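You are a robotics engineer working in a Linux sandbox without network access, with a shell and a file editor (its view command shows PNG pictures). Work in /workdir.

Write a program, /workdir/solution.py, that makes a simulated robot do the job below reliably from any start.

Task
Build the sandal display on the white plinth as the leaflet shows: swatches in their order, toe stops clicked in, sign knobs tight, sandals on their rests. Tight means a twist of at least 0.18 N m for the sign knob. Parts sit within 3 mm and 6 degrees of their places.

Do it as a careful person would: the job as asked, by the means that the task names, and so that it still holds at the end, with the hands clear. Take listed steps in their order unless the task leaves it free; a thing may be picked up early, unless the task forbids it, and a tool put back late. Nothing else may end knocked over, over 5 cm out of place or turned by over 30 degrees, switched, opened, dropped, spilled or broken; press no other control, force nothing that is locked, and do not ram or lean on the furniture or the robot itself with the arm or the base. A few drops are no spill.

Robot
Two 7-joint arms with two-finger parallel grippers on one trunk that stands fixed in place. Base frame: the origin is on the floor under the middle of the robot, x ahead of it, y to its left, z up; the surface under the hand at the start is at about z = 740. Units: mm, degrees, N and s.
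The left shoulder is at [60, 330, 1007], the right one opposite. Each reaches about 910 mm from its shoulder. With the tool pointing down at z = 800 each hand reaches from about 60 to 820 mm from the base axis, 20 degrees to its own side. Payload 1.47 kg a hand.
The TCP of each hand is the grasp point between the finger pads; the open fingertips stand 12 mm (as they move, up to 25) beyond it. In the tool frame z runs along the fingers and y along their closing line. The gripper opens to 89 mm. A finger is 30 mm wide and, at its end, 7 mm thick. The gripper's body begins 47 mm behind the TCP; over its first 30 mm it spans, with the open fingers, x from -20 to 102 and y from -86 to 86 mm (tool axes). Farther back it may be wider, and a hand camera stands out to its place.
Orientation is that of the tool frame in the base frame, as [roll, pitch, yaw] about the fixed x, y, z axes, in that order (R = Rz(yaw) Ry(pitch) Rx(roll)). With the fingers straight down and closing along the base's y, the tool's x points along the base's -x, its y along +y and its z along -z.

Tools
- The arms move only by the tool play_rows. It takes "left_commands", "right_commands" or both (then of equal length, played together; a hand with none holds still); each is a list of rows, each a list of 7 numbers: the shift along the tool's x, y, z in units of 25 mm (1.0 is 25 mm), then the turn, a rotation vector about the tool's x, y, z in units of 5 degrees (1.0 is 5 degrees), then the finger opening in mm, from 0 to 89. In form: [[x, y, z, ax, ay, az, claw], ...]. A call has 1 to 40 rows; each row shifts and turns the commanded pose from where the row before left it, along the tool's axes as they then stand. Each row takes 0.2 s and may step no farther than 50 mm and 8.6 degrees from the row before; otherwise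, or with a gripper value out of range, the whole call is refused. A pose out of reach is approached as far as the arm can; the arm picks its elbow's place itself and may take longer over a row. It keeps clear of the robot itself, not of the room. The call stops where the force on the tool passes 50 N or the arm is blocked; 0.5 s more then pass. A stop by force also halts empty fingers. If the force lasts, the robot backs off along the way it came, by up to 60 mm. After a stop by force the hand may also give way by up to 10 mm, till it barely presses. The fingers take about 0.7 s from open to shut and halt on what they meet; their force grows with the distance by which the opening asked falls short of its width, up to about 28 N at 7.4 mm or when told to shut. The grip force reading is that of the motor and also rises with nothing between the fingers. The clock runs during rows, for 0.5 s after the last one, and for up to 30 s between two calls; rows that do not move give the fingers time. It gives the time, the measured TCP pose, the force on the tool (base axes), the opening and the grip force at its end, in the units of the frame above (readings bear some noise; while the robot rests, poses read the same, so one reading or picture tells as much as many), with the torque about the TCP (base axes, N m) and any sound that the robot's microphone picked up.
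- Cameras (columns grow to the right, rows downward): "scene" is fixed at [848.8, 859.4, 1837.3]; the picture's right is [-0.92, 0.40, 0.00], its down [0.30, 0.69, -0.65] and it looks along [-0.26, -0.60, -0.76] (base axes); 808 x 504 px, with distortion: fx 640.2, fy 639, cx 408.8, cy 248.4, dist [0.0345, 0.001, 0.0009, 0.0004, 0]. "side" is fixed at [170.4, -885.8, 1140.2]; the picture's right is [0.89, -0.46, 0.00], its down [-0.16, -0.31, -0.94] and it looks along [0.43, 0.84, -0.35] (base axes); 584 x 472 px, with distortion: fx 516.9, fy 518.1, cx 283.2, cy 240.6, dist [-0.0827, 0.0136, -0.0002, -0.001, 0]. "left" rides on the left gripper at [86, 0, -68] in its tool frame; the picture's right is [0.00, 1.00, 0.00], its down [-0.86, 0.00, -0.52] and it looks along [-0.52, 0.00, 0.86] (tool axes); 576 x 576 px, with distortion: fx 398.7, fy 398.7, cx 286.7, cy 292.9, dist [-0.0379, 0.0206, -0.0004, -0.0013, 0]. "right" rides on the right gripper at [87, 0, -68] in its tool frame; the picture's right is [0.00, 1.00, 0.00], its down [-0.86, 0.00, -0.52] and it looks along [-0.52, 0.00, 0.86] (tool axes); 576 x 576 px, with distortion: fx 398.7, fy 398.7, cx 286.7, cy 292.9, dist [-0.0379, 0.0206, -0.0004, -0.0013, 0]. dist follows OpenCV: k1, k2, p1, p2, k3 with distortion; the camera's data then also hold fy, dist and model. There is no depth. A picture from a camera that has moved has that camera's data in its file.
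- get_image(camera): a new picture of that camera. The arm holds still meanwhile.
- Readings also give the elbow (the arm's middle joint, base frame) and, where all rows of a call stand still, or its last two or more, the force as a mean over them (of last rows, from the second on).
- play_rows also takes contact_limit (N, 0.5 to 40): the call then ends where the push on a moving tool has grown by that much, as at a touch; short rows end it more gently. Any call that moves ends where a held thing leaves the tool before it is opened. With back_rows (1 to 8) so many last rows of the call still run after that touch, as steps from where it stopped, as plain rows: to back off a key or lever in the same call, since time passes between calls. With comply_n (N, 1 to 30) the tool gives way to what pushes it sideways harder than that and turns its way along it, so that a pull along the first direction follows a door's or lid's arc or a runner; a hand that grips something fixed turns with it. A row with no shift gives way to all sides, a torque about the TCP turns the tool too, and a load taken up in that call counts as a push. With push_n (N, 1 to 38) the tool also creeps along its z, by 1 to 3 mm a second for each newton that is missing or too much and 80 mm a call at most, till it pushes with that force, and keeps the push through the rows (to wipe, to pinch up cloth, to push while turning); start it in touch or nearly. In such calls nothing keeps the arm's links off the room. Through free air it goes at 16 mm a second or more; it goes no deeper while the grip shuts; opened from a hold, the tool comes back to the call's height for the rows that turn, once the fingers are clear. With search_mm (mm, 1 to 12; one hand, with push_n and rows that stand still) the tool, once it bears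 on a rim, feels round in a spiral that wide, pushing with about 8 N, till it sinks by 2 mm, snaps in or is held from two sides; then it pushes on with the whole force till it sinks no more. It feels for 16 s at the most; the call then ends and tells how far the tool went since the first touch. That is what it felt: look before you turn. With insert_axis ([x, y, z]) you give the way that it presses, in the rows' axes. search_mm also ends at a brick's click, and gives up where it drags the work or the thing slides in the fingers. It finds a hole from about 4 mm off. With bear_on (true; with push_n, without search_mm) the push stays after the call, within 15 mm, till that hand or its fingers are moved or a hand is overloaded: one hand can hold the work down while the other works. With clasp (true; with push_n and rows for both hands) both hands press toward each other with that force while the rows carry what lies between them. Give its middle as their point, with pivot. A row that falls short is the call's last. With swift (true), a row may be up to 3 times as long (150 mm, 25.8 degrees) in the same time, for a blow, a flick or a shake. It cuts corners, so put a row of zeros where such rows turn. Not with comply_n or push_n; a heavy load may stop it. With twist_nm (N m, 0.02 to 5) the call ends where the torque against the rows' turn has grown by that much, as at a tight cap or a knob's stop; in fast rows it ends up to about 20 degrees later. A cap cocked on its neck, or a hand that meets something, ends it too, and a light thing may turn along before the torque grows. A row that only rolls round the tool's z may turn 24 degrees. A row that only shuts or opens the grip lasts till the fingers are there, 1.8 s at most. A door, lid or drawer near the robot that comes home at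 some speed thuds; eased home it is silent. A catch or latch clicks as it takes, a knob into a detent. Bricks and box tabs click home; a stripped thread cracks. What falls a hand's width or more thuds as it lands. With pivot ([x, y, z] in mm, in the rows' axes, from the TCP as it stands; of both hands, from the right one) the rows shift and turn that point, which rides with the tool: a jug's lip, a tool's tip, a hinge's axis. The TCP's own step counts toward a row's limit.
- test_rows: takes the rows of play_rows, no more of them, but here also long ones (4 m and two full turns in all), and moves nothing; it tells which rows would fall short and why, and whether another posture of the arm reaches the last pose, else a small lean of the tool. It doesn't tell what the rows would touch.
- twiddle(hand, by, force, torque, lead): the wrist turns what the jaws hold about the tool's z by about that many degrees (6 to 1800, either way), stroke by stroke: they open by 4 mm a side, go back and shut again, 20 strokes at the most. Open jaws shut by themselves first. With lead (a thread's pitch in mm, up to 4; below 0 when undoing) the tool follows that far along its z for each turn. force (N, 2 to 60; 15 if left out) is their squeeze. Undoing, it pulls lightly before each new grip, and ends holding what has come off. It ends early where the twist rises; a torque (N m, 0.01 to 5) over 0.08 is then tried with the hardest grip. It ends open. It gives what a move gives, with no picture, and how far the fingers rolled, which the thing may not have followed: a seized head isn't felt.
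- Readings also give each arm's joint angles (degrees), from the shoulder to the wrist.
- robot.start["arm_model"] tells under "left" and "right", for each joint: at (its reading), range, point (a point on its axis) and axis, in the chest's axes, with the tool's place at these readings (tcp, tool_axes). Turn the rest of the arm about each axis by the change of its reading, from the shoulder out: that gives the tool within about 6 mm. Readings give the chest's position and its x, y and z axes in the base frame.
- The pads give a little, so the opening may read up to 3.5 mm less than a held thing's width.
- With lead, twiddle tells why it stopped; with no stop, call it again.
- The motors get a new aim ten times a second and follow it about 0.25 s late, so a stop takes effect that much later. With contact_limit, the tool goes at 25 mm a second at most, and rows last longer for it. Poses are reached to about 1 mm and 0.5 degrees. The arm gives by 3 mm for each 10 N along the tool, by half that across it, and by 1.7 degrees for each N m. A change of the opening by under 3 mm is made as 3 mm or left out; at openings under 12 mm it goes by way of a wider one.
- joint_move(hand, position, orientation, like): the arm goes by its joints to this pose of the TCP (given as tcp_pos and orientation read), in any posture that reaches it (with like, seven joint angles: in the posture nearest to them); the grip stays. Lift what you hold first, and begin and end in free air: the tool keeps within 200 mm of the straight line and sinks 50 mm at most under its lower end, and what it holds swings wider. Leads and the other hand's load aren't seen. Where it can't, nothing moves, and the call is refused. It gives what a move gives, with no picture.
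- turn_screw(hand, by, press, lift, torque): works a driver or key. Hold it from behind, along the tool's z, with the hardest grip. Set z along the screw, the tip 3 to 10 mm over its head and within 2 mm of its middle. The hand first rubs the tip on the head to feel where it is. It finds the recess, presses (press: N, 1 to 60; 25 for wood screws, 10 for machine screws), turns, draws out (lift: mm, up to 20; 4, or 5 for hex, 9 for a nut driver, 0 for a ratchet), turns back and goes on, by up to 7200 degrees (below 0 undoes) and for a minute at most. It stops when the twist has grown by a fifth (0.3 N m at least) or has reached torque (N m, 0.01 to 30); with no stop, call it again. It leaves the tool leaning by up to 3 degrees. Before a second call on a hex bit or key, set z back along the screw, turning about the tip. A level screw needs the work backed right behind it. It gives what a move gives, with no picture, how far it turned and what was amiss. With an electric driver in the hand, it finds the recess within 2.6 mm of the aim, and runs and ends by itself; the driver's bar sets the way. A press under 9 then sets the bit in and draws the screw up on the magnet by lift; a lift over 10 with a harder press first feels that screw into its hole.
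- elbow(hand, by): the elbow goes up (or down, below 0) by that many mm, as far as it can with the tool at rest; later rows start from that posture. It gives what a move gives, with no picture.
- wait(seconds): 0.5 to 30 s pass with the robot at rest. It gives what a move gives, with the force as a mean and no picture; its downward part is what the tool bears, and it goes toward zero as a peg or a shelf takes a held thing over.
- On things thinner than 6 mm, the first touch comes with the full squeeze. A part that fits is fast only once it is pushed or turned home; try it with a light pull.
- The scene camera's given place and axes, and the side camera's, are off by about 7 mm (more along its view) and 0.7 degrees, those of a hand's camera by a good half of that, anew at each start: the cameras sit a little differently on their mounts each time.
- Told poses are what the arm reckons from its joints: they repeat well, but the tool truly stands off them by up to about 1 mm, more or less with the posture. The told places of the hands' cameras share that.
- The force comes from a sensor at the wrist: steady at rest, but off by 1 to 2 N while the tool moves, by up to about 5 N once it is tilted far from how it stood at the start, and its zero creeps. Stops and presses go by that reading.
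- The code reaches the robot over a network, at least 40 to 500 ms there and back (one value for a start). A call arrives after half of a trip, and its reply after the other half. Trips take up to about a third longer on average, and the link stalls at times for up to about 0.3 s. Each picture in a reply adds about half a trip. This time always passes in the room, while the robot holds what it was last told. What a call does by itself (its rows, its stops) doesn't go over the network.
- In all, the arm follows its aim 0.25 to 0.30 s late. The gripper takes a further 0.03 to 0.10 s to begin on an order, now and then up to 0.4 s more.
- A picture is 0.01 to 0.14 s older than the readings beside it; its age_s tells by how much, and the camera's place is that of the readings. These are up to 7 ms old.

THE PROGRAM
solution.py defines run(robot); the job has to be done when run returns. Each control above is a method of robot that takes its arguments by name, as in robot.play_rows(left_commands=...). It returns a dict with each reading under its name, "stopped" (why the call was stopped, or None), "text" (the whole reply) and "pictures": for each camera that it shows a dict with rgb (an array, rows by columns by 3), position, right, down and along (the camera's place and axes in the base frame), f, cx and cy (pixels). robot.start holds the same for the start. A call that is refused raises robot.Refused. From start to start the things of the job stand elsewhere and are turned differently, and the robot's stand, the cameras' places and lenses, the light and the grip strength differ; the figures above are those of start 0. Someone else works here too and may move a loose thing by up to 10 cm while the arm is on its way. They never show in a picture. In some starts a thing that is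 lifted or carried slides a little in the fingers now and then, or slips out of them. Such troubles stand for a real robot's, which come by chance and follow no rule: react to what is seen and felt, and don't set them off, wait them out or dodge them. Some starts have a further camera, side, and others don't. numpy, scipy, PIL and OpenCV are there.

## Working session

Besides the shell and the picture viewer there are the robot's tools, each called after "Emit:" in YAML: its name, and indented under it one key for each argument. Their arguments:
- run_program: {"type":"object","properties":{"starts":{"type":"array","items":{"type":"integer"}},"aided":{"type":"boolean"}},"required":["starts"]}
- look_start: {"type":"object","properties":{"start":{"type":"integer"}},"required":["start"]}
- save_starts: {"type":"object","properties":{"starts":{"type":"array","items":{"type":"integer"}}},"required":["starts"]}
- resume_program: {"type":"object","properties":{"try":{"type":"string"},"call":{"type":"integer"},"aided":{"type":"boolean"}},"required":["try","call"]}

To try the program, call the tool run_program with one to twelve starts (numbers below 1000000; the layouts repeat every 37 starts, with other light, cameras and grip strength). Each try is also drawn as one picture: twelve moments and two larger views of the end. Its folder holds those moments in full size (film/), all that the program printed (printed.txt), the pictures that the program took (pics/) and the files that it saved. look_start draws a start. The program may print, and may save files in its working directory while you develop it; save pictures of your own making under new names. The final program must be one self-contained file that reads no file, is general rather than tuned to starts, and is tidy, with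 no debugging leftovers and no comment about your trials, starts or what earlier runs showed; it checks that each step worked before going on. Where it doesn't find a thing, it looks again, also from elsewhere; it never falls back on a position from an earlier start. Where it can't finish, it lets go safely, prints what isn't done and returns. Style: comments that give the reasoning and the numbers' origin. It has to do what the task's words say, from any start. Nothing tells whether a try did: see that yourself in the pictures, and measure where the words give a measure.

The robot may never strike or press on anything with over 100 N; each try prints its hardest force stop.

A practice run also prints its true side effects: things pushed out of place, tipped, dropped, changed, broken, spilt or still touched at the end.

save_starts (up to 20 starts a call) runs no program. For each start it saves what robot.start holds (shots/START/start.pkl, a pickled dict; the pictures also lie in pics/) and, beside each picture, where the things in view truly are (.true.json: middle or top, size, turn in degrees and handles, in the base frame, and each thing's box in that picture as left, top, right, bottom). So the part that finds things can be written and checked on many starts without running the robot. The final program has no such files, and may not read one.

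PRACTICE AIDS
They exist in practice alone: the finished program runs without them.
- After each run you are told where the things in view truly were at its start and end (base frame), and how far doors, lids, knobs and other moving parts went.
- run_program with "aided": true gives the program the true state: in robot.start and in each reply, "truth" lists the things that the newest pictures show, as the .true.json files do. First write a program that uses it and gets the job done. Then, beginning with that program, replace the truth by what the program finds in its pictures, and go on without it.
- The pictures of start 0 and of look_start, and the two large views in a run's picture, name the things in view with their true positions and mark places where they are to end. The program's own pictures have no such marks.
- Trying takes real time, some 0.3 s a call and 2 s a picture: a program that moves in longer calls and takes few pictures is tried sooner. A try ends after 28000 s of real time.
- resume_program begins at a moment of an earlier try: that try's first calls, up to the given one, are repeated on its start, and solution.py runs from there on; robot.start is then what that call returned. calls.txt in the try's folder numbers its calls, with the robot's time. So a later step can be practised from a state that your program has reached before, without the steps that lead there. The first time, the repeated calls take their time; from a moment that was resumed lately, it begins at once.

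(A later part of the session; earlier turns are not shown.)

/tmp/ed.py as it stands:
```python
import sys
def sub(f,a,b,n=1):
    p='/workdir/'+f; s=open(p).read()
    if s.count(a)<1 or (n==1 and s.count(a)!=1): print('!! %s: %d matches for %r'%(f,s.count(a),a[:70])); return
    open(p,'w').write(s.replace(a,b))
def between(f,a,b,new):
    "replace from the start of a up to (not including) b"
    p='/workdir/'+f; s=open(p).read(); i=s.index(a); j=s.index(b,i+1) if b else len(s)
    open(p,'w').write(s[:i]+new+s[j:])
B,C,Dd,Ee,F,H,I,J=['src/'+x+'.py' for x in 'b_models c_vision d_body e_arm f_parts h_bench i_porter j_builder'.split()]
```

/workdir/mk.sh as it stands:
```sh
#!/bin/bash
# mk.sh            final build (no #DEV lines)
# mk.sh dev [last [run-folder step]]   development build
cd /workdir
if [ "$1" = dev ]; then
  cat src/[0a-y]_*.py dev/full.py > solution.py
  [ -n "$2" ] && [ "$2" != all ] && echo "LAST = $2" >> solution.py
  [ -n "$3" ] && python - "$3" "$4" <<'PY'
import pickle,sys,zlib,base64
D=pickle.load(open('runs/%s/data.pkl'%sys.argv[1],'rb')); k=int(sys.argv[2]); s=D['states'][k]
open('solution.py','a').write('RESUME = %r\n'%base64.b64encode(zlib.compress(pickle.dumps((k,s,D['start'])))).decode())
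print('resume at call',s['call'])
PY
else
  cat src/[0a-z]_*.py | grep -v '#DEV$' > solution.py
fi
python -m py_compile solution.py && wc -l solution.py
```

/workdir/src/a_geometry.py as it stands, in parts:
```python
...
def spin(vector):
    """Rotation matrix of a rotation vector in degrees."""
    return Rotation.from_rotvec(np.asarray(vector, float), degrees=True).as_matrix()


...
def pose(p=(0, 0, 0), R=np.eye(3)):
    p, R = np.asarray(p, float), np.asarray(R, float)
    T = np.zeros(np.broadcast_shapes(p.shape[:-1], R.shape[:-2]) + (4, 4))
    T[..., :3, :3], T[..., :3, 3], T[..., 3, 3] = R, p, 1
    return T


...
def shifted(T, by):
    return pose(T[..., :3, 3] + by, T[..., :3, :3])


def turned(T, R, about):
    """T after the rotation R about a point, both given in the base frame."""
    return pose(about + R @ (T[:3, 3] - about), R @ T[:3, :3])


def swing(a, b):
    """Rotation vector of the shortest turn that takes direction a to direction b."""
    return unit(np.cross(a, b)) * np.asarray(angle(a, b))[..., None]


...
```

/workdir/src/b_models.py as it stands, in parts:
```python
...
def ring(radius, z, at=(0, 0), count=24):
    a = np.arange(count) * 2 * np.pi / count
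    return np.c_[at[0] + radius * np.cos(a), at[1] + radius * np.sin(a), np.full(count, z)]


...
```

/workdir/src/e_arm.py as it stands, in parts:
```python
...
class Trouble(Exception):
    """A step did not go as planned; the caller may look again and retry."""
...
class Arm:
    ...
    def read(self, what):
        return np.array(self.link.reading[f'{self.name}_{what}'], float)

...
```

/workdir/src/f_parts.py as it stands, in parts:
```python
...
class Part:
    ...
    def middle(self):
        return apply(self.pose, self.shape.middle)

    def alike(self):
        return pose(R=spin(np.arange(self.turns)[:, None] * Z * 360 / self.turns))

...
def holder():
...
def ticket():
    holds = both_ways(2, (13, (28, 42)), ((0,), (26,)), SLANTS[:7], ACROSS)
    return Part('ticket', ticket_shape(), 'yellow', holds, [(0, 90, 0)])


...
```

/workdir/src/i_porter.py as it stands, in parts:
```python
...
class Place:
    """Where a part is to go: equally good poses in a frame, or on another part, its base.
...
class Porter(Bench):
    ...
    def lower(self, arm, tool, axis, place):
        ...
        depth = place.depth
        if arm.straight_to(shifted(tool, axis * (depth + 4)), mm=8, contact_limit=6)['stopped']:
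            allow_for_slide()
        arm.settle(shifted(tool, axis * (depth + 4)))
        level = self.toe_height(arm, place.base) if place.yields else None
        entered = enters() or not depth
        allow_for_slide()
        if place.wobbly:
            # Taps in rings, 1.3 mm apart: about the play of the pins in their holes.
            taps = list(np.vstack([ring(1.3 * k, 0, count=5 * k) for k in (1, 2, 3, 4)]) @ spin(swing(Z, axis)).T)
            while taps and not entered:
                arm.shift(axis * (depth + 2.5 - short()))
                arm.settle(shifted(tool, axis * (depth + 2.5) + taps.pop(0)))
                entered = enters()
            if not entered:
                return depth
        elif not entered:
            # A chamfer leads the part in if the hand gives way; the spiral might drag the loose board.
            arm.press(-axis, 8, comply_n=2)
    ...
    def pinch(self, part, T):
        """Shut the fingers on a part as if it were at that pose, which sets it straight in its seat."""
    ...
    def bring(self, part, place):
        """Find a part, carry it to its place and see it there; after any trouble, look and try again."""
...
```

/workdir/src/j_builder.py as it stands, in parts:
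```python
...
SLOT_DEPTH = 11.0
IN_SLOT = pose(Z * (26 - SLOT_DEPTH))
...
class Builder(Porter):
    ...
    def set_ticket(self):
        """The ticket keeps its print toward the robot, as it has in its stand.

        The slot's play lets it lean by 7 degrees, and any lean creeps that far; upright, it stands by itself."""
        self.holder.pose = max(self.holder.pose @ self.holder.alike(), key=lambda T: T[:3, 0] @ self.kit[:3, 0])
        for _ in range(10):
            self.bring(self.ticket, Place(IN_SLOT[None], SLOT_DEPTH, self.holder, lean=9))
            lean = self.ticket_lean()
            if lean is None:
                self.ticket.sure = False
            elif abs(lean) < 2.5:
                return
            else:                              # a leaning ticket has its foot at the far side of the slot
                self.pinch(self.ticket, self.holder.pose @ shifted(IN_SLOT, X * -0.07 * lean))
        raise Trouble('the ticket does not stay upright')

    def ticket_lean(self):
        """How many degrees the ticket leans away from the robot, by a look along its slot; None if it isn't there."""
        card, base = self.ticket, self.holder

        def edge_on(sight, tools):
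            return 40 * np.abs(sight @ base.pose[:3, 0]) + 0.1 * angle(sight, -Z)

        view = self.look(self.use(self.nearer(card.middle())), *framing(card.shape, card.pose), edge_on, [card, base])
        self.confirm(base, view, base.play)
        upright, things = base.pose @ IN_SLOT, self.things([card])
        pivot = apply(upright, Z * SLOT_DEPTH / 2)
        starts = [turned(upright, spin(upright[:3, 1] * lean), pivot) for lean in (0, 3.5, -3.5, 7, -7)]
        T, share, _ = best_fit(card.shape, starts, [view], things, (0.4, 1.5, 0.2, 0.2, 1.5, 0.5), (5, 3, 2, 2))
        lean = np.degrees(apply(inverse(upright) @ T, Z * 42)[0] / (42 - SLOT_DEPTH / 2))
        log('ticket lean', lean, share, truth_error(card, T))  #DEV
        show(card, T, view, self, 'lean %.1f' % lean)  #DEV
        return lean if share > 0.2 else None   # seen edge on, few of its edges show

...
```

```bash
cd /workdir; sed -n '/===== 11/,/===== 13/p' runs/038_start324/log.txt | cut -c1-220; for r in 315 319 324; do echo $r; grep "=====" runs/038_start$r/log.txt | awk '{printf "%s:%s/%s ", $4,$1,$2}'; echo; done
```

```text
 381  727 ===== 11 right shoe rest
 381  727 miss right shoe rest 289.1 -89.2 1.5 {err [33.  27.1  8.7] tilt 4/7 yaw -0/-177}
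 382  727 plan right shoe rest right 0.0 grip 54 [ 7.   0.  38.4] 0 open 70.0 headings 1 0 way True
 385  733 confirm right shoe rest 0.02 1254.61 [ 0.2 -0.1 -0. ] [-0.   0.1  0.3]
 385  733 TROUBLE the right shoe rest is not where it was
 391  742 examine right shoe rest [('right shoe rest', 0.08, 9), ('right shoe rest', 0.37, 20)]
 394  749 examine right shoe rest [('right shoe rest', 0.06, 6), ('right shoe rest', 0.34, 20)]
 400  760 plinth 0.84 [ 0.3  0.4 -0. ] 0.06
 409  774 search right shoe rest [(0.57, array([ -63., -352.,    8.])), (0.36, array([ -47., -352.,    9.])), (0.34, array([ -77., -354.,   -0.])), (0.33, array([ -30., -351.,   12.]))]
 415  793 examine right shoe rest [('right shoe rest', 0.69, 8), ('right shoe rest', 0.67, 8), ('right shoe rest', 0.4, 8)]
 415  793 located right shoe rest (array([ -62.7, -352.4,    8.4]), 7.8, 3.6, '{err [ 1.5 -0.2  0.7] tilt 8/7 yaw 4/-177}')
 415  793 miss right shoe rest 320.0 -97.1 11.1 {err [ 1.5 -0.2  0.7] tilt 8/7 yaw 4/-177}
 416  793 plan right shoe rest right 7.2 grip 54 [ 7.   0.  38.4] 0 open 62.0 headings 11 0 way True
 419  802 confirm right shoe rest 0.7 1235.11 [ 0.  -0.1  0.1] [-0.  -0.  -0.1]
 422  809 gripped right shoe rest 53.8 54 {err [ 1.5 -0.2  0.8] tilt 8/7 yaw 4/-177}
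 423  811   load 0.9
 426  815 in hand right shoe rest 0.69 0.69 1163 sunk 0.7 0.2 {err [ 1.2 -0.4  1. ] tilt 0/1 yaw 0/-179} {err [0.7 0.2 0.3] tilt 1/1 yaw 1/-179}
 431  824   touch 11.5 of 18 [ 0.1 -0.4 11.5] [-0.1  0.5 -1. ]
 432  826   seated 0.6 [ 0.5 -0.8  0.6] [-0.5  0.4  0.2]
 435  830 confirm right shoe rest 0.79 1153.45 [-1.9  0.4 -0.4] [0.1 0.3 0.1]
 435  830 miss right shoe rest 1.9 -0.3 0.3 {err [0.8 0.3 0.7] tilt 5/5 yaw 0/-180}
 435  830 ===== 12 left toe stop
 435  830 miss left toe stop 374.8 -44.5 4.6 
 438  837 plan left toe stop left 5.0 grip 12.7 [ 0.   0.  32.4] 0 open 28.7 headings 90 94 way True
 441  841 confirm left toe stop 0.82 165.39 [-0.3  0.2 -0.1] [-0.3 -0.2 -0. ]
 444  848 gripped left toe stop 12.9 12.7 
 445  850   load 0.1
 448  854 in hand left toe stop 0.76 0.76 125 sunk -0.2 -0.5  
 448  854 confirm left shoe rest 0.84 742.55 [0.3 0.2 0.1] [ 0.6 -0.2  0.2]
 453  860   toe 0.84 [ 0.1 -0.1 -0.3]
 454  864   touch -0.2 of 4.5 [-0.9 -0.  -0.2] [-0.2  0.2 -0.2]
 455  864   toe 0.83 [ 0.  -0.6  0. ]
 455  864   seated -0.2 [-0.9 -0.  -0.2] [-0.2  0.2 -0.2]
 458  868 confirm left toe stop 0.75 163.26 [-0.4  0.3 -0.1] [-0.4 -0.5 -0.2]
 458  868 miss left toe stop 0.6 -0.1 0.6 
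 478  914     > play_rows  ['heard: snap']
 478  914   press [17.7 19.3] [array([ 0.5,  1.1, -4.6]), array([ 0.3, -0.5,  0.8])] 1 0.0
 488  933 confirm left shoe rest 0.88 760.98 [-0.1  0.2  0.1] [-0.  -0.4 -0.1]
 488  933 askew 0.04 {err [0.7 0.3 0.8] tilt 5/5 yaw 0/180}
 488  933 miss left shoe rest 1.1 -0.3 0.6 {err [0.7 0.3 0.8] tilt 5/5 yaw 0/180}
 488  933 ===== 13 right toe stop
315
0:0/0 1:94/158 2:119/196 3:146/244 4:173/283 5:204/334 6:227/366 7:253/402 8:278/433 9:300/465 10:320/493 11:341/522 12:364/554 13:420/641 14:469/715 15:497/756 16:533/807 17:571/870 18:797/1242 19:994/1584 20:1022/1622 21:1050/1661 
319
0:0/0 1:90/156 2:114/193 3:141/229 4:210/342 5:241/396 6:271/437 7:304/482 8:325/512 9:348/544 10:370/576 11:389/603 12:413/637 13:472/726 14:519/797 15:545/835 16:575/880 17:627/962 18:912/1405 19:1084/1709 20:1112/1745 21:1137/1782 
324
0:0/0 1:92/195 2:117/241 3:180/360 4:212/420 5:241/477 6:270/528 7:296/572 8:318/608 9:340/650 10:361/691 11:381/727 12:435/830 13:488/933 14:534/1017 15:565/1073 16:596/1132 17:627/1190 18:838/1622 19:971/1921 20:998/1967 21:1027/2018 
```

```bash
cd /workdir; python - <<'E'
exec(open('/tmp/ed.py').read())
between(J,"        self.holder.pose = max(self.holder.pose @","    def ticket_lean",
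'''        base, aside = self.holder, 0.0
        # The holder sits level in its recess, though pictures tell its tilt only to about 2 degrees.
        level = turned(base.pose, spin(swing(base.pose[:3, 2], Z)), base.middle())
        base.pose = max(level @ base.alike(), key=lambda T: T[:3, 0] @ self.kit[:3, 0])
        for _ in range(10):
            self.bring(self.ticket, Place(IN_SLOT[None], SLOT_DEPTH, base, lean=9))
            lean = self.ticket_lean()
            if lean is None:
                self.ticket.sure = False
            elif abs(lean) < 2.5:
                return
            else:
                # Its foot is at the slot's other side. Summing up also takes out a steady error of the arm's.
                aside = np.clip(aside - 0.07 * lean, -2, 2)
                self.pinch(self.ticket, base.pose @ shifted(IN_SLOT, X * aside))
        raise Trouble('the ticket does not stay upright')

''')
sub(I,"""            # Taps in rings, 1.3 mm apart: about the play of the pins in their holes.
            taps = list(np.vstack([ring(1.3 * k, 0, count=5 * k) for k in (1, 2, 3, 4)]) @ spin(swing(Z, axis)).T)
""","""            # Taps in rings, 1.1 mm apart: somewhat less than the play of the pins in their holes.
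            taps = list(np.vstack([ring(1.1 * k, 0, count=6 * k) for k in (1, 2, 3, 4)]) @ spin(swing(Z, axis)).T)
""")
E
grep -n "def swing" -A6 src/a_geometry.py; grep -n "def ring" -A6 src/*.py; ./mk.sh dev 9 038_start322 7
```

```text
65:def swing(a, b):
66-    """Rotation vector of the shortest turn that takes direction a to direction b."""
67-    return unit(np.cross(a, b)) * np.asarray(angle(a, b))[..., None]
68-
69-
70-def yaw_of(T):
71-    return np.degrees(np.arctan2(T[..., 1, 0], T[..., 0, 0]))
src/b_models.py:7:def ring(radius, z, at=(0, 0), count=24):
src/b_models.py-8-    a = np.arange(count) * 2 * np.pi / count
src/b_models.py-9-    return np.c_[at[0] + radius * np.cos(a), at[1] + radius * np.sin(a), np.full(count, z)]
src/b_models.py-10-
src/b_models.py-11-
src/b_models.py-12-def oblong(x, y, z, at=(0, 0)):
src/b_models.py-13-    """The corners, counter-clockwise, of a level rectangle with the half sizes x and y."""
resume at call 298
3129 solution.py
```

Emit:
resume_program:
  try: "038_start322"
  call: 298
  aided: true

```text
start 322: the program ran to its end; ended at 547 s after 74 calls; force stops 0; side effects: none; picture: runs/039_start322/film.png
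truly, at the start (base frame, mm): yellow leather swatch middle [713.0, -146.0, 761.0], turned 40.0 degrees; black leather swatch middle [513.0, -350.0, 761.0], turned -167.0 degrees; green leather swatch middle [799.0, -400.0, 756.0], turned 9.0 degrees; red leather swatch middle [801.0, -264.0, 755.0], turned 9.0 degrees; blue leather swatch middle [784.0, -317.0, 761.0], turned -6.0 degrees; ticket holder middle [432.0, -381.0, 762.0], turned -125.0 degrees; display ticket middle [453.0, 452.0, 773.0], turned -90.0 degrees; short post middle [615.0, 455.0, 787.0], turned 90.0 degrees; shoe rest middle [564.0, 370.0, 781.0], turned -180.0 degrees; sign pole middle [670.0, 455.0, 853.0], turned 90.0 degrees; chalk two-strap sandal middle [565.0, 266.0, 774.0], turned -180.0 degrees; long post middle [615.0, -365.0, 802.0], turned 90.0 degrees; shoe rest middle [564.0, -280.0, 781.0], turned -180.0 degrees; sign pole middle [670.0, -365.0, 853.0], turned 90.0 degrees; chalk two-strap sandal middle [565.0, -175.0, 774.0], turned -180.0 degrees; display sign middle [753.0, 350.0, 777.0], turned -90.0 degrees
truly, at the end (base frame, mm): yellow leather swatch middle [469.0, 168.0, 769.0], turned 39.0 degrees; black leather swatch middle [516.0, 168.0, 769.0], turned -161.0 degrees; green leather swatch middle [562.0, 169.0, 769.0], turned 52.0 degrees; red leather swatch middle [607.0, 168.0, 769.0], turned 69.0 degrees; blue leather swatch middle [653.0, 168.0, 769.0], turned 47.0 degrees; ticket holder middle [463.0, -69.0, 770.0], turned -90.0 degrees; display ticket middle [463.0, -69.0, 793.0], turned -90.0 degrees; short post middle [595.0, 95.0, 801.0], turned 90.0 degrees; shoe rest middle [564.0, 370.0, 781.0], turned -180.0 degrees; sign pole middle [670.0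, 455.0, 853.0], turned 90.0 degrees; chalk two-strap sandal middle [565.0, 266.0, 774.0], turned -180.0 degrees; long post middle [615.0, -365.0, 802.0], turned 90.0 degrees; shoe rest middle [564.0, -280.0, 781.0], turned -180.0 degrees; sign pole middle [670.0, -365.0, 853.0], turned 90.0 degrees; chalk two-strap sandal middle [565.0, -175.0, 774.0], turned -180.0 degrees; display sign middle [753.0, 350.0, 777.0], turned -90.0 degrees
DONE cpu 3 t 546 calls 372
```

```bash
cd /workdir; grep "ticket lean\|miss ticket" runs/039_start322/log.txt | cut -c1-160; ./mk.sh; python dev/unused.py; grep -c DEV solution.py; awk 'length>120' solution.py | wc -l; sed -n 1,60p solution.py
```

```text
 298    0 miss ticket 520.8 -20.4 4.0 
 322  484 miss ticket 1.5 -0.0 2.0 {err [ 1.  -0.3 -0.1] tilt 2/3 yaw 0/-90}
 327  491 ticket lean 3.8 0.63 {err [ 0.8 -0.2 -0.2] tilt 3/3 yaw -0/-90}
 337  504 miss ticket 0.3 0.0 0.0 {err [-0.7 -0.1 -0.1] tilt 0/3 yaw 0/-90}
 340  506 ticket lean 5.44 0.71 {err [-0.  -0.2 -0.2] tilt 5/6 yaw -0/-90}
 348  516 miss ticket 0.6 0.0 0.0 {err [-2.4 -0.  -0.1] tilt 0/6 yaw 0/-90}
 351  519 ticket lean -0.71 0.63 {err [ 0.  -0.3 -0.1] tilt 1/0 yaw 0/-90}
2995 solution.py
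unused arg prefer tools
unused arg facing tools
unused arg side_on tools
unused arg edge_on tools
0
0
"""Builds the sandal display on the white plinth, in the leaflet's order.

The program knows the kit's shapes, but not where anything stands. It finds the plinth with the
hand cameras and learns from it how these truly sit, surveys the board, and reads the order of the
swatches from the leaflet. Then every part goes the same way:

  1. Its model's edges are fitted to close pictures, which gives its pose to under a millimetre.
  2. An arm and a grip are chosen that suit both where it lies and where it goes. If there are none,
     it is set down on the way and gripped anew, or passed to the other hand.
  3. Just before the grip, and again over the seat, a picture shows whether it has been moved or has slid.
  4. It is lowered by touch, let go, and looked at in its place.

Whatever goes wrong in between raises Trouble; the part is then put back or searched for, and tried again.
A toe stop counts as in when its snap is heard, and a knob as tight when the wrist reads the twist.

Lengths are in mm, angles in degrees and forces in N. Costs, by which choices are ranked, are in seconds.
"""
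import contextlib
import copy
import functools
import itertools

import cv2
import numpy as np
from scipy.optimize import linear_sum_assignment
from scipy.spatial import ConvexHull
from scipy.spatial.transform import Rotation

# ----------------------------------------------------------------------------------------------
# Geometry. Poses are 4x4 matrices in mm; most helpers also take stacks of them.
# ----------------------------------------------------------------------------------------------

X, Y, Z = np.eye(3)


def unit(v):
    v = np.asarray(v, float)
    return v / np.maximum(np.linalg.norm(v, axis=-1, keepdims=True), 1e-9)


def wrap(degrees):
    return (degrees + 180.0) % 360.0 - 180.0


def angle(a, b):
    return np.degrees(np.arccos(np.clip((unit(a) * unit(b)).sum(-1), -1, 1)))


def spin(vector):
    """Rotation matrix of a rotation vector in degrees."""
    return Rotation.from_rotvec(np.asarray(vector, float), degrees=True).as_matrix()


def spin_of(R):
    return Rotation.from_matrix(R).as_rotvec(degrees=True)


def pose(p=(0, 0, 0), R=np.eye(3)):
    p, R = np.asarray(p, float), np.asarray(R, float)
    T = np.zeros(np.broadcast_shapes(p.shape[:-1], R.shape[:-2]) + (4, 4))
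```

Emit:
run_program:
  starts: [325,326,329,330,332,333,335,336,338,339]

```text
start 325: the program ran to its end; ended at 1768 s after 1162 calls; force stops 0; side effects: none; picture: runs/040_start325/film.png
truly, at the start (base frame, mm): yellow leather swatch middle [750.0, -391.0, 752.0], turned -6.0 degrees; black leather swatch middle [660.0, -289.0, 761.0], turned -26.0 degrees; green leather swatch middle [703.0, -301.0, 761.0], turned 90.0 degrees; red leather swatch middle [717.0, -485.0, 761.0], turned 66.0 degrees; blue leather swatch middle [712.0, -239.0, 761.0], turned 86.0 degrees; ticket holder middle [402.0, -460.0, 762.0], turned -90.0 degrees; display ticket middle [403.0, 352.0, 773.0], turned -90.0 degrees; short post middle [565.0, 355.0, 787.0], turned 90.0 degrees; shoe rest middle [514.0, 270.0, 781.0], turned -180.0 degrees; sign pole middle [620.0, 355.0, 853.0], turned 90.0 degrees; chalk two-strap sandal middle [515.0, 166.0, 774.0], turned -180.0 degrees; long post middle [565.0, -465.0, 802.0], turned 90.0 degrees; shoe rest middle [514.0, -380.0, 781.0], turned -180.0 degrees; sign pole middle [620.0, -465.0, 853.0], turned 90.0 degrees; chalk two-strap sandal middle [515.0, -275.0, 774.0], turned -180.0 degrees; display sign middle [703.0, 250.0, 777.0], turned -90.0 degrees
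truly, at the end (base frame, mm): yellow leather swatch middle [420.0, 67.0, 769.0], turned -8.0 degrees; black leather swatch middle [466.0, 67.0, 769.0], turned -24.0 degrees; green leather swatch middle [512.0, 68.0, 769.0], turned 86.0 degrees; red leather swatch middle [558.0, 68.0, 769.0], turned 63.0 degrees; blue leather swatch middle [603.0, 68.0, 769.0], turned 77.0 degrees; ticket holder middle [413.0, -169.0, 770.0], turned -90.0 degrees; display ticket middle [414.0, -169.0, 793.0], turned -90.0 degrees; short post middle [544.0, -5.0, 802.0], turned 90.0 degrees; shoe rest middle [522.0, -5.0, 839.0], turned -180.0 degrees; sign pole middle [684.0, 63.0, 867.0], turned 88.0 degrees; chalk two-strap sandal middle [539.0, -5.0, 872.0], turned 180.0 degrees; long post middle [544.0, -105.0, 817.0], turned 90.0 degrees; shoe rest middle [521.0, -105.0, 869.0], turned -180.0 degrees; sign pole middle [684.0, -173.0, 867.0], turned -93.0 degrees; chalk two-strap sandal middle [539.0, -107.0, 903.0], turned -180.0 degrees; display sign middle [684.0, -55.0, 928.0], turned -90.0 degrees
Setback: the right arm did not get there: stopped in row 4 (right hand): the held thing left the tool; the commanded pose is now the measured one.
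The left sign knob is tight, at 0.24 N m after 6.1 turns.
The right sign knob is tight, at 0.24 N m after 6.1 turns.
The sandal display is built.

start 326: the program ran to its end; ended at 1427 s after 931 calls; force stops 0; side effects: none; picture: runs/040_start326/film.png
truly, at the start (base frame, mm): yellow leather swatch middle [779.0, -234.0, 761.0], turned -105.0 degrees; black leather swatch middle [710.0, -357.0, 761.0], turned 51.0 degrees; green leather swatch middle [759.0, -188.0, 761.0], turned -144.0 degrees; red leather swatch middle [620.0, -410.0, 752.0], turned -117.0 degrees; blue leather swatch middle [725.0, -240.0, 761.0], turned -76.0 degrees; ticket holder middle [536.0, -422.0, 752.0], turned -180.0 degrees; display ticket middle [453.0, 452.0, 773.0], turned -90.0 degrees; short post middle [615.0, 455.0, 787.0], turned 90.0 degrees; shoe rest middle [564.0, 370.0, 781.0], turned -180.0 degrees; sign pole middle [670.0, 455.0, 853.0], turned 90.0 degrees; chalk two-strap sandal middle [565.0, 266.0, 774.0], turned -180.0 degrees; long post middle [615.0, -365.0, 802.0], turned 90.0 degrees; shoe rest middle [564.0, -280.0, 781.0], turned -180.0 degrees; sign pole middle [670.0, -365.0, 853.0], turned 90.0 degrees; chalk two-strap sandal middle [573.0, -175.0, 774.0], turned 171.0 degrees; display sign middle [753.0, 350.0, 777.0], turned -90.0 degrees
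truly, at the end (base frame, mm): yellow leather swatch middle [471.0, 169.0, 769.0], turned -103.0 degrees; black leather swatch middle [517.0, 168.0, 769.0], turned 39.0 degrees; green leather swatch middle [563.0, 168.0, 769.0], turned -121.0 degrees; red leather swatch middle [608.0, 168.0, 769.0], turned -128.0 degrees; blue leather swatch middle [654.0, 169.0, 769.0], turned -46.0 degrees; ticket holder middle [463.0, -69.0, 770.0], turned -90.0 degrees; display ticket middle [462.0, -69.0, 793.0], turned -90.0 degrees; short post middle [594.0, 96.0, 802.0], turned 90.0 degrees; shoe rest middle [572.0, 95.0, 839.0], turned -180.0 degrees; sign pole middle [734.0, 163.0, 867.0], turned 90.0 degrees; chalk two-strap sandal middle [565.0, 266.0, 774.0], turned -180.0 degrees; long post middle [594.0, -5.0, 817.0], turned 90.0 degrees; shoe rest middle [571.0, -5.0, 869.0], turned -180.0 degrees; sign pole middle [734.0, -73.0, 867.0], turned 90.0 degrees; chalk two-strap sandal middle [574.0, -175.0, 774.0], turned 171.0 degrees; display sign middle [733.0, 46.0, 928.0], turned -90.0 degrees
Setback: the right arm did not get there: stopped in row 17 (right hand): the held thing left the tool; the commanded pose is now the measured one.
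Stopped: the left sign knob does not get tight. Not done: left sign knob, right sign knob, left sandal, right sandal, seeing that no jolt has tipped the ticket.

start 329: the program ran to its end; ended at 2026 s after 1248 calls; force stops 0; side effects: none; picture: runs/040_start329/film.png
truly, at the start (base frame, mm): yellow leather swatch middle [726.0, -507.0, 756.0], turned 83.0 degrees; black leather swatch middle [736.0, -456.0, 761.0], turned -11.0 degrees; green leather swatch middle [815.0, -307.0, 753.0], turned 95.0 degrees; red leather swatch middle [787.0, -508.0, 752.0], turned -35.0 degrees; blue leather swatch middle [585.0, -508.0, 756.0], turned -76.0 degrees; ticket holder middle [431.0, -494.0, 762.0], turned -122.0 degrees; display ticket middle [453.0, 352.0, 773.0], turned -90.0 degrees; short post middle [615.0, 355.0, 787.0], turned 90.0 degrees; shoe rest middle [564.0, 270.0, 781.0], turned -180.0 degrees; sign pole middle [670.0, 355.0, 853.0], turned 90.0 degrees; chalk two-strap sandal middle [565.0, 166.0, 774.0], turned -180.0 degrees; long post middle [615.0, -465.0, 802.0], turned 90.0 degrees; shoe rest middle [564.0, -380.0, 781.0], turned -180.0 degrees; sign pole middle [670.0, -465.0, 853.0], turned 90.0 degrees; chalk two-strap sandal middle [548.0, -269.0, 774.0], turned -174.0 degrees; display sign middle [753.0, 250.0, 777.0], turned -90.0 degrees
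truly, at the end (base frame, mm): yellow leather swatch middle [471.0, 68.0, 769.0], turned 115.0 degrees; black leather swatch middle [517.0, 68.0, 769.0], turned -14.0 degrees; green leather swatch middle [563.0, 67.0, 769.0], turned 98.0 degrees; red leather swatch middle [608.0, 69.0, 769.0], turned -14.0 degrees; blue leather swatch middle [654.0, 68.0, 769.0], turned 12.0 degrees; ticket holder middle [464.0, -169.0, 770.0], turned -91.0 degrees; display ticket middle [463.0, -170.0, 793.0], turned -91.0 degrees; short post middle [594.0, -5.0, 802.0], turned 90.0 degrees; shoe rest middle [572.0, -5.0, 839.0], turned -180.0 degrees; sign pole middle [734.0, 63.0, 867.0], turned 87.0 degrees; chalk two-strap sandal middle [588.0, -7.0, 872.0], turned 179.0 degrees; long post middle [594.0, -105.0, 817.0], turned 90.0 degrees; shoe rest middle [571.0, -104.0, 869.0], turned -180.0 degrees; sign pole middle [735.0, -173.0, 867.0], turned 88.0 degrees; chalk two-strap sandal middle [588.0, -105.0, 902.0], turned -179.0 degrees; display sign middle [734.0, -54.0, 928.0], turned -90.0 degrees
Setback: the left arm did not get there: stopped in row 6 (left hand): the held thing left the tool; the commanded pose is now the measured one.
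The left sign knob is tight, at 0.25 N m after 6.2 turns.
The right sign knob is tight, at 0.26 N m after 6.3 turns.
The sandal display is built.

start 330: the program ran to its end; ended at 1431 s after 913 calls; force stops 0; side effects: none; picture: runs/040_start330/film.png
truly, at the start (base frame, mm): yellow leather swatch middle [627.0, -458.0, 756.0], turned 154.0 degrees; black leather swatch middle [750.0, -335.0, 752.0], turned 139.0 degrees; green leather swatch middle [659.0, -180.0, 761.0], turned 94.0 degrees; red leather swatch middle [677.0, -402.0, 761.0], turned 26.0 degrees; blue leather swatch middle [694.0, -303.0, 761.0], turned 80.0 degrees; ticket holder middle [394.0, -471.0, 752.0], turned 4.0 degrees; display ticket middle [403.0, 402.0, 773.0], turned -90.0 degrees; short post middle [565.0, 405.0, 787.0], turned 90.0 degrees; shoe rest middle [514.0, 320.0, 781.0], turned -180.0 degrees; sign pole middle [620.0, 405.0, 853.0], turned 90.0 degrees; chalk two-strap sandal middle [515.0, 216.0, 774.0], turned -180.0 degrees; long post middle [565.0, -415.0, 802.0], turned 90.0 degrees; shoe rest middle [514.0, -330.0, 781.0], turned -180.0 degrees; sign pole middle [620.0, -415.0, 853.0], turned 90.0 degrees; chalk two-strap sandal middle [515.0, -225.0, 774.0], turned -180.0 degrees; display sign middle [672.0, 311.0, 777.0], turned 89.0 degrees
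truly, at the end (base frame, mm): yellow leather swatch middle [420.0, 118.0, 769.0], turned -176.0 degrees; black leather swatch middle [466.0, 117.0, 769.0], turned 146.0 degrees; green leather swatch middle [513.0, 118.0, 769.0], turned 114.0 degrees; red leather swatch middle [559.0, 118.0, 769.0], turned 28.0 degrees; blue leather swatch middle [604.0, 117.0, 769.0], turned 81.0 degrees; ticket holder middle [413.0, -120.0, 770.0], turned 90.0 degrees; display ticket middle [413.0, -120.0, 793.0], turned -90.0 degrees; short post middle [544.0, 45.0, 802.0], turned 90.0 degrees; shoe rest middle [522.0, 45.0, 839.0], turned -180.0 degrees; sign pole middle [684.0, 113.0, 867.0], turned 88.0 degrees; chalk two-strap sandal middle [538.0, 46.0, 872.0], turned 180.0 degrees; long post middle [544.0, -55.0, 817.0], turned 90.0 degrees; shoe rest middle [521.0, -55.0, 869.0], turned 180.0 degrees; sign pole middle [684.0, -123.0, 867.0], turned 87.0 degrees; chalk two-strap sandal middle [537.0, -55.0, 902.0], turned -179.0 degrees; display sign middle [684.0, -4.0, 928.0], turned 90.0 degrees
The left sign knob is tight, at 0.24 N m after 6.1 turns.
The right sign knob is tight, at 0.25 N m after 6.2 turns.
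The sandal display is built.

start 332: the program ran to its end; ended at 1267 s after 713 calls; force stops 0; side effects: none; picture: runs/040_start332/film.png
truly, at the start (base frame, mm): yellow leather swatch middle [722.0, -283.0, 761.0], turned -52.0 degrees; black leather swatch middle [549.0, -559.0, 752.0], turned -23.0 degrees; green leather swatch middle [718.0, -363.0, 761.0], turned 104.0 degrees; red leather swatch middle [698.0, -490.0, 761.0], turned -58.0 degrees; blue leather swatch middle [676.0, -367.0, 761.0], turned 176.0 degrees; ticket holder middle [359.0, -521.0, 753.0], turned -96.0 degrees; display ticket middle [403.0, 302.0, 773.0], turned -90.0 degrees; short post middle [565.0, 305.0, 787.0], turned 90.0 degrees; shoe rest middle [483.0, 225.0, 773.0], turned 174.0 degrees; sign pole middle [620.0, 305.0, 853.0], turned 90.0 degrees; chalk two-strap sandal middle [515.0, 116.0, 774.0], turned -180.0 degrees; long post middle [565.0, -515.0, 802.0], turned 90.0 degrees; shoe rest middle [514.0, -430.0, 781.0], turned -180.0 degrees; sign pole middle [620.0, -515.0, 853.0], turned 90.0 degrees; chalk two-strap sandal middle [515.0, -325.0, 774.0], turned -180.0 degrees; display sign middle [703.0, 200.0, 777.0], turned -90.0 degrees
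truly, at the end (base frame, mm): yellow leather swatch middle [421.0, 17.0, 769.0], turned -44.0 degrees; black leather swatch middle [467.0, 18.0, 769.0], turned 8.0 degrees; green leather swatch middle [514.0, 17.0, 769.0], turned 116.0 degrees; red leather swatch middle [559.0, 17.0, 769.0], turned -68.0 degrees; blue leather swatch middle [606.0, 17.0, 769.0], turned 179.0 degrees; ticket holder middle [414.0, -219.0, 770.0], turned -90.0 degrees; display ticket middle [415.0, -219.0, 793.0], turned -90.0 degrees; short post middle [546.0, -55.0, 801.0], turned 90.0 degrees; shoe rest middle [480.0, 232.0, 772.0], turned 173.0 degrees; sign pole middle [621.0, 305.0, 853.0], turned 90.0 degrees; chalk two-strap sandal middle [517.0, 115.0, 774.0], turned -180.0 degrees; long post middle [547.0, -155.0, 816.0], turned 90.0 degrees; shoe rest middle [515.0, -430.0, 781.0], turned -180.0 degrees; sign pole middle [621.0, -515.0, 853.0], turned 90.0 degrees; chalk two-strap sandal middle [517.0, -325.0, 774.0], turned -180.0 degrees; display sign middle [704.0, 200.0, 777.0], turned -90.0 degrees
Setback: the left shoe rest is not where it was.
Setback: the left shoe rest does not go into its place.
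Setback: the left shoe rest does not go into its place.
Setback: the left shoe rest does not go into its place.
Setback: the left shoe rest does not go into its place.
Setback: the left shoe rest does not go into its place.
Stopped: the left shoe rest does not go into its place. Not done: left shoe rest, right shoe rest, left toe stop, right toe stop, left sign pole, right sign pole, sign, left sign knob, right sign knob, left sandal, right sandal, seeing that no jolt has tipped the ticket.

start 333: the program ran to its end; ended at 1696 s after 910 calls; force stops 0; side effects: none; picture: runs/040_start333/film.png
truly, at the start (base frame, mm): yellow leather swatch middle [748.0, -318.0, 756.0], turned -67.0 degrees; black leather swatch middle [697.0, -458.0, 756.0], turned -175.0 degrees; green leather swatch middle [729.0, -259.0, 761.0], turned 122.0 degrees; red leather swatch middle [661.0, -412.0, 761.0], turned -15.0 degrees; blue leather swatch middle [680.0, -236.0, 761.0], turned 175.0 degrees; ticket holder middle [380.0, -443.0, 762.0], turned -142.0 degrees; display ticket middle [403.0, 402.0, 773.0], turned -90.0 degrees; short post middle [565.0, 405.0, 787.0], turned 90.0 degrees; shoe rest middle [514.0, 320.0, 781.0], turned -180.0 degrees; sign pole middle [620.0, 405.0, 853.0], turned 90.0 degrees; chalk two-strap sandal middle [515.0, 215.0, 774.0], turned -180.0 degrees; long post middle [565.0, -415.0, 802.0], turned 90.0 degrees; shoe rest middle [514.0, -330.0, 781.0], turned -180.0 degrees; sign pole middle [620.0, -415.0, 853.0], turned 90.0 degrees; chalk two-strap sandal middle [515.0, -225.0, 774.0], turned -180.0 degrees; display sign middle [703.0, 300.0, 777.0], turned -90.0 degrees
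truly, at the end (base frame, mm): yellow leather swatch middle [421.0, 119.0, 769.0], turned -32.0 degrees; black leather swatch middle [466.0, 118.0, 769.0], turned -159.0 degrees; green leather swatch middle [512.0, 118.0, 769.0], turned 129.0 degrees; red leather swatch middle [558.0, 118.0, 769.0], turned -112.0 degrees; blue leather swatch middle [604.0, 118.0, 769.0], turned -178.0 degrees; ticket holder middle [413.0, -119.0, 770.0], turned -90.0 degrees; display ticket middle [412.0, -120.0, 793.0], turned -90.0 degrees; short post middle [544.0, 45.0, 802.0], turned 90.0 degrees; shoe rest middle [522.0, 45.0, 839.0], turned 180.0 degrees; sign pole middle [684.0, 113.0, 867.0], turned 88.0 degrees; chalk two-strap sandal middle [539.0, 43.0, 872.0], turned 180.0 degrees; long post middle [544.0, -55.0, 817.0], turned 90.0 degrees; shoe rest middle [521.0, -55.0, 869.0], turned 180.0 degrees; sign pole middle [684.0, -123.0, 868.0], turned 87.0 degrees; chalk two-strap sandal middle [538.0, -54.0, 902.0], turned -179.0 degrees; display sign middle [685.0, -6.0, 928.0], turned -90.0 degrees
The left sign knob is tight, at 0.27 N m after 6.2 turns.
The right sign knob is tight, at 0.26 N m after 6.3 turns.
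The sandal display is built.

start 335: the program ran to its end; ended at 1686 s after 980 calls; force stops 0; side effects: none; picture: runs/040_start335/film.png
truly, at the start (base frame, mm): yellow leather swatch middle [621.0, -265.0, 761.0], turned -15.0 degrees; black leather swatch middle [603.0, -313.0, 761.0], turned 90.0 degrees; green leather swatch middle [567.0, -151.0, 761.0], turned 122.0 degrees; red leather swatch middle [534.0, -410.0, 752.0], turned 28.0 degrees; blue leather swatch middle [410.0, -418.0, 753.0], turned 2.0 degrees; ticket holder middle [302.0, -360.0, 762.0], turned -90.0 degrees; display ticket middle [303.0, 452.0, 773.0], turned -90.0 degrees; short post middle [465.0, 455.0, 787.0], turned 90.0 degrees; shoe rest middle [414.0, 370.0, 781.0], turned -180.0 degrees; sign pole middle [520.0, 455.0, 853.0], turned 90.0 degrees; chalk two-strap sandal middle [415.0, 266.0, 774.0], turned -180.0 degrees; long post middle [465.0, -365.0, 802.0], turned 90.0 degrees; shoe rest middle [414.0, -280.0, 781.0], turned -180.0 degrees; sign pole middle [520.0, -365.0, 853.0], turned 90.0 degrees; chalk two-strap sandal middle [415.0, -175.0, 774.0], turned -180.0 degrees; display sign middle [603.0, 350.0, 777.0], turned -90.0 degrees
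truly, at the end (base frame, mm): yellow leather swatch middle [320.0, 168.0, 769.0], turned -3.0 degrees; black leather swatch middle [366.0, 168.0, 769.0], turned 86.0 degrees; green leather swatch middle [412.0, 168.0, 769.0], turned 121.0 degrees; red leather swatch middle [457.0, 168.0, 769.0], turned 58.0 degrees; blue leather swatch middle [504.0, 168.0, 769.0], turned -85.0 degrees; ticket holder middle [313.0, -69.0, 770.0], turned -90.0 degrees; display ticket middle [312.0, -68.0, 793.0], turned -90.0 degrees; short post middle [444.0, 96.0, 802.0], turned 90.0 degrees; shoe rest middle [422.0, 95.0, 839.0], turned -180.0 degrees; sign pole middle [584.0, 164.0, 867.0], turned 88.0 degrees; chalk two-strap sandal middle [438.0, 95.0, 872.0], turned 180.0 degrees; long post middle [444.0, -4.0, 817.0], turned 90.0 degrees; shoe rest middle [421.0, -4.0, 869.0], turned -180.0 degrees; sign pole middle [584.0, -73.0, 867.0], turned 88.0 degrees; chalk two-strap sandal middle [439.0, -5.0, 902.0], turned -179.0 degrees; display sign middle [584.0, 46.0, 928.0], turned -90.0 degrees
The left sign knob is tight, at 0.24 N m after 6.1 turns.
The right sign knob is tight, at 0.29 N m after 6.2 turns.
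The sandal display is built.

start 336: the program ran to its end; ended at 1302 s after 805 calls; force stops 0; side effects: none; picture: runs/040_start336/film.png
truly, at the start (base frame, mm): yellow leather swatch middle [662.0, -238.0, 761.0], turned 138.0 degrees; black leather swatch middle [636.0, -420.0, 761.0], turned -84.0 degrees; green leather swatch middle [698.0, -323.0, 756.0], turned -100.0 degrees; red leather swatch middle [565.0, -459.0, 752.0], turned -70.0 degrees; blue leather swatch middle [646.0, -283.0, 761.0], turned -174.0 degrees; ticket holder middle [497.0, -466.0, 757.0], turned -25.0 degrees; display ticket middle [353.0, 402.0, 773.0], turned -90.0 degrees; short post middle [515.0, 405.0, 787.0], turned 90.0 degrees; shoe rest middle [464.0, 320.0, 781.0], turned -180.0 degrees; sign pole middle [570.0, 405.0, 853.0], turned 90.0 degrees; chalk two-strap sandal middle [465.0, 216.0, 774.0], turned -180.0 degrees; long post middle [515.0, -415.0, 802.0], turned 90.0 degrees; shoe rest middle [464.0, -330.0, 781.0], turned -180.0 degrees; sign pole middle [570.0, -415.0, 853.0], turned 90.0 degrees; chalk two-strap sandal middle [465.0, -225.0, 774.0], turned -180.0 degrees; display sign middle [653.0, 300.0, 777.0], turned -90.0 degrees
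truly, at the end (base frame, mm): yellow leather swatch middle [370.0, 118.0, 769.0], turned 128.0 degrees; black leather swatch middle [417.0, 118.0, 769.0], turned -79.0 degrees; green leather swatch middle [461.0, 118.0, 769.0], turned -87.0 degrees; red leather swatch middle [508.0, 119.0, 769.0], turned -9.0 degrees; blue leather swatch middle [553.0, 118.0, 769.0], turned -167.0 degrees; ticket holder middle [364.0, -118.0, 770.0], turned 90.0 degrees; display ticket middle [364.0, -118.0, 793.0], turned -90.0 degrees; short post middle [494.0, 45.0, 802.0], turned 90.0 degrees; shoe rest middle [472.0, 46.0, 839.0], turned -180.0 degrees; sign pole middle [634.0, 114.0, 867.0], turned 90.0 degrees; chalk two-strap sandal middle [465.0, 216.0, 774.0], turned -180.0 degrees; long post middle [493.0, -55.0, 817.0], turned 90.0 degrees; shoe rest middle [471.0, -55.0, 869.0], turned -180.0 degrees; sign pole middle [634.0, -123.0, 867.0], turned 90.0 degrees; chalk two-strap sandal middle [465.0, -225.0, 774.0], turned -180.0 degrees; display sign middle [634.0, -4.0, 928.0], turned -90.0 degrees
Setback: the left arm did not get there: stopped in row 16 (left hand): the held thing left the tool; the commanded pose is now the measured one.
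Setback: the left sign knob is not where it was.
Stopped: the left sign knob does not get tight. Not done: left sign knob, right sign knob, left sandal, right sandal, seeing that no jolt has tipped the ticket.

start 338: the program ran to its end; ended at 1834 s after 1055 calls; force stops 0; side effects: none; picture: runs/040_start338/film.png
truly, at the start (base frame, mm): yellow leather swatch middle [603.0, -145.0, 761.0], turned 90.0 degrees; black leather swatch middle [663.0, -341.0, 753.0], turned 90.0 degrees; green leather swatch middle [579.0, -291.0, 761.0], turned 172.0 degrees; red leather swatch middle [648.0, -205.0, 756.0], turned -108.0 degrees; blue leather swatch middle [665.0, -261.0, 753.0], turned 94.0 degrees; ticket holder middle [294.0, -348.0, 762.0], turned 127.0 degrees; display ticket middle [303.0, 452.0, 773.0], turned -90.0 degrees; short post middle [465.0, 455.0, 787.0], turned 90.0 degrees; shoe rest middle [414.0, 370.0, 781.0], turned -180.0 degrees; sign pole middle [520.0, 455.0, 853.0], turned 90.0 degrees; chalk two-strap sandal middle [415.0, 265.0, 774.0], turned -180.0 degrees; long post middle [465.0, -365.0, 802.0], turned 90.0 degrees; shoe rest middle [414.0, -280.0, 781.0], turned -180.0 degrees; sign pole middle [520.0, -365.0, 853.0], turned 90.0 degrees; chalk two-strap sandal middle [415.0, -175.0, 774.0], turned -180.0 degrees; display sign middle [603.0, 350.0, 777.0], turned -90.0 degrees
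truly, at the end (base frame, mm): yellow leather swatch middle [320.0, 167.0, 769.0], turned 88.0 degrees; black leather swatch middle [367.0, 167.0, 769.0], turned 170.0 degrees; green leather swatch middle [412.0, 168.0, 769.0], turned 165.0 degrees; red leather swatch middle [458.0, 167.0, 769.0], turned -95.0 degrees; blue leather swatch middle [504.0, 168.0, 769.0], turned 80.0 degrees; ticket holder middle [313.0, -69.0, 770.0], turned 90.0 degrees; display ticket middle [313.0, -70.0, 793.0], turned -90.0 degrees; short post middle [444.0, 95.0, 802.0], turned 90.0 degrees; shoe rest middle [422.0, 96.0, 839.0], turned -180.0 degrees; sign pole middle [584.0, 163.0, 867.0], turned 88.0 degrees; chalk two-strap sandal middle [439.0, 96.0, 872.0], turned 180.0 degrees; long post middle [444.0, -5.0, 817.0], turned 90.0 degrees; shoe rest middle [421.0, -5.0, 869.0], turned 180.0 degrees; sign pole middle [584.0, -73.0, 867.0], turned 87.0 degrees; chalk two-strap sandal middle [438.0, -6.0, 902.0], turned -180.0 degrees; display sign middle [584.0, 45.0, 928.0], turned -90.0 degrees
Setback: the left arm did not get there: stopped in row 1 (left hand): the held thing left the tool; the commanded pose is now the measured one.
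The left sign knob is tight, at 0.26 N m after 6.2 turns.
The right sign knob is tight, at 0.24 N m after 6.1 turns.
Setback: the right arm did not get there: stopped in row 6 (right hand): the held thing left the tool; the commanded pose is now the measured one.
The sandal display is built.

start 339: the program ran to its end; ended at 2067 s after 1270 calls; force stops 0; side effects: none; picture: runs/040_start339/film.png
truly, at the start (base frame, mm): yellow leather swatch middle [731.0, -208.0, 761.0], turned 18.0 degrees; black leather swatch middle [811.0, -248.0, 753.0], turned -88.0 degrees; green leather swatch middle [714.0, -427.0, 761.0], turned -1.0 degrees; red leather swatch middle [784.0, -415.0, 761.0], turned -152.0 degrees; blue leather swatch middle [753.0, -307.0, 761.0], turned 90.0 degrees; ticket holder middle [475.0, -436.0, 762.0], turned -118.0 degrees; display ticket middle [453.0, 402.0, 773.0], turned -90.0 degrees; short post middle [615.0, 405.0, 787.0], turned 90.0 degrees; shoe rest middle [564.0, 320.0, 781.0], turned -180.0 degrees; sign pole middle [670.0, 405.0, 853.0], turned 90.0 degrees; chalk two-strap sandal middle [565.0, 216.0, 774.0], turned -180.0 degrees; long post middle [615.0, -415.0, 802.0], turned 90.0 degrees; shoe rest middle [564.0, -330.0, 781.0], turned -180.0 degrees; sign pole middle [670.0, -415.0, 853.0], turned 90.0 degrees; chalk two-strap sandal middle [549.0, -234.0, 774.0], turned -173.0 degrees; display sign middle [720.0, 327.0, 777.0], turned 85.0 degrees
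truly, at the end (base frame, mm): yellow leather swatch middle [470.0, 118.0, 769.0], turned 26.0 degrees; black leather swatch middle [516.0, 118.0, 769.0], turned -154.0 degrees; green leather swatch middle [563.0, 119.0, 769.0], turned 45.0 degrees; red leather swatch middle [607.0, 119.0, 769.0], turned -153.0 degrees; blue leather swatch middle [654.0, 119.0, 769.0], turned 92.0 degrees; ticket holder middle [463.0, -118.0, 770.0], turned -90.0 degrees; display ticket middle [462.0, -118.0, 793.0], turned -90.0 degrees; short post middle [594.0, 46.0, 802.0], turned 90.0 degrees; shoe rest middle [572.0, 46.0, 839.0], turned -180.0 degrees; sign pole middle [734.0, 113.0, 867.0], turned 88.0 degrees; chalk two-strap sandal middle [588.0, 44.0, 872.0], turned 180.0 degrees; long post middle [594.0, -55.0, 817.0], turned 90.0 degrees; shoe rest middle [571.0, -55.0, 869.0], turned -180.0 degrees; sign pole middle [734.0, -122.0, 867.0], turned 87.0 degrees; chalk two-strap sandal middle [587.0, -54.0, 902.0], turned -179.0 degrees; display sign middle [734.0, -4.0, 928.0], turned 91.0 degrees
The left sign knob is tight, at 0.29 N m after 6.2 turns.
The right sign knob is tight, at 0.24 N m after 6.8 turns.
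The sandal display is built.
```

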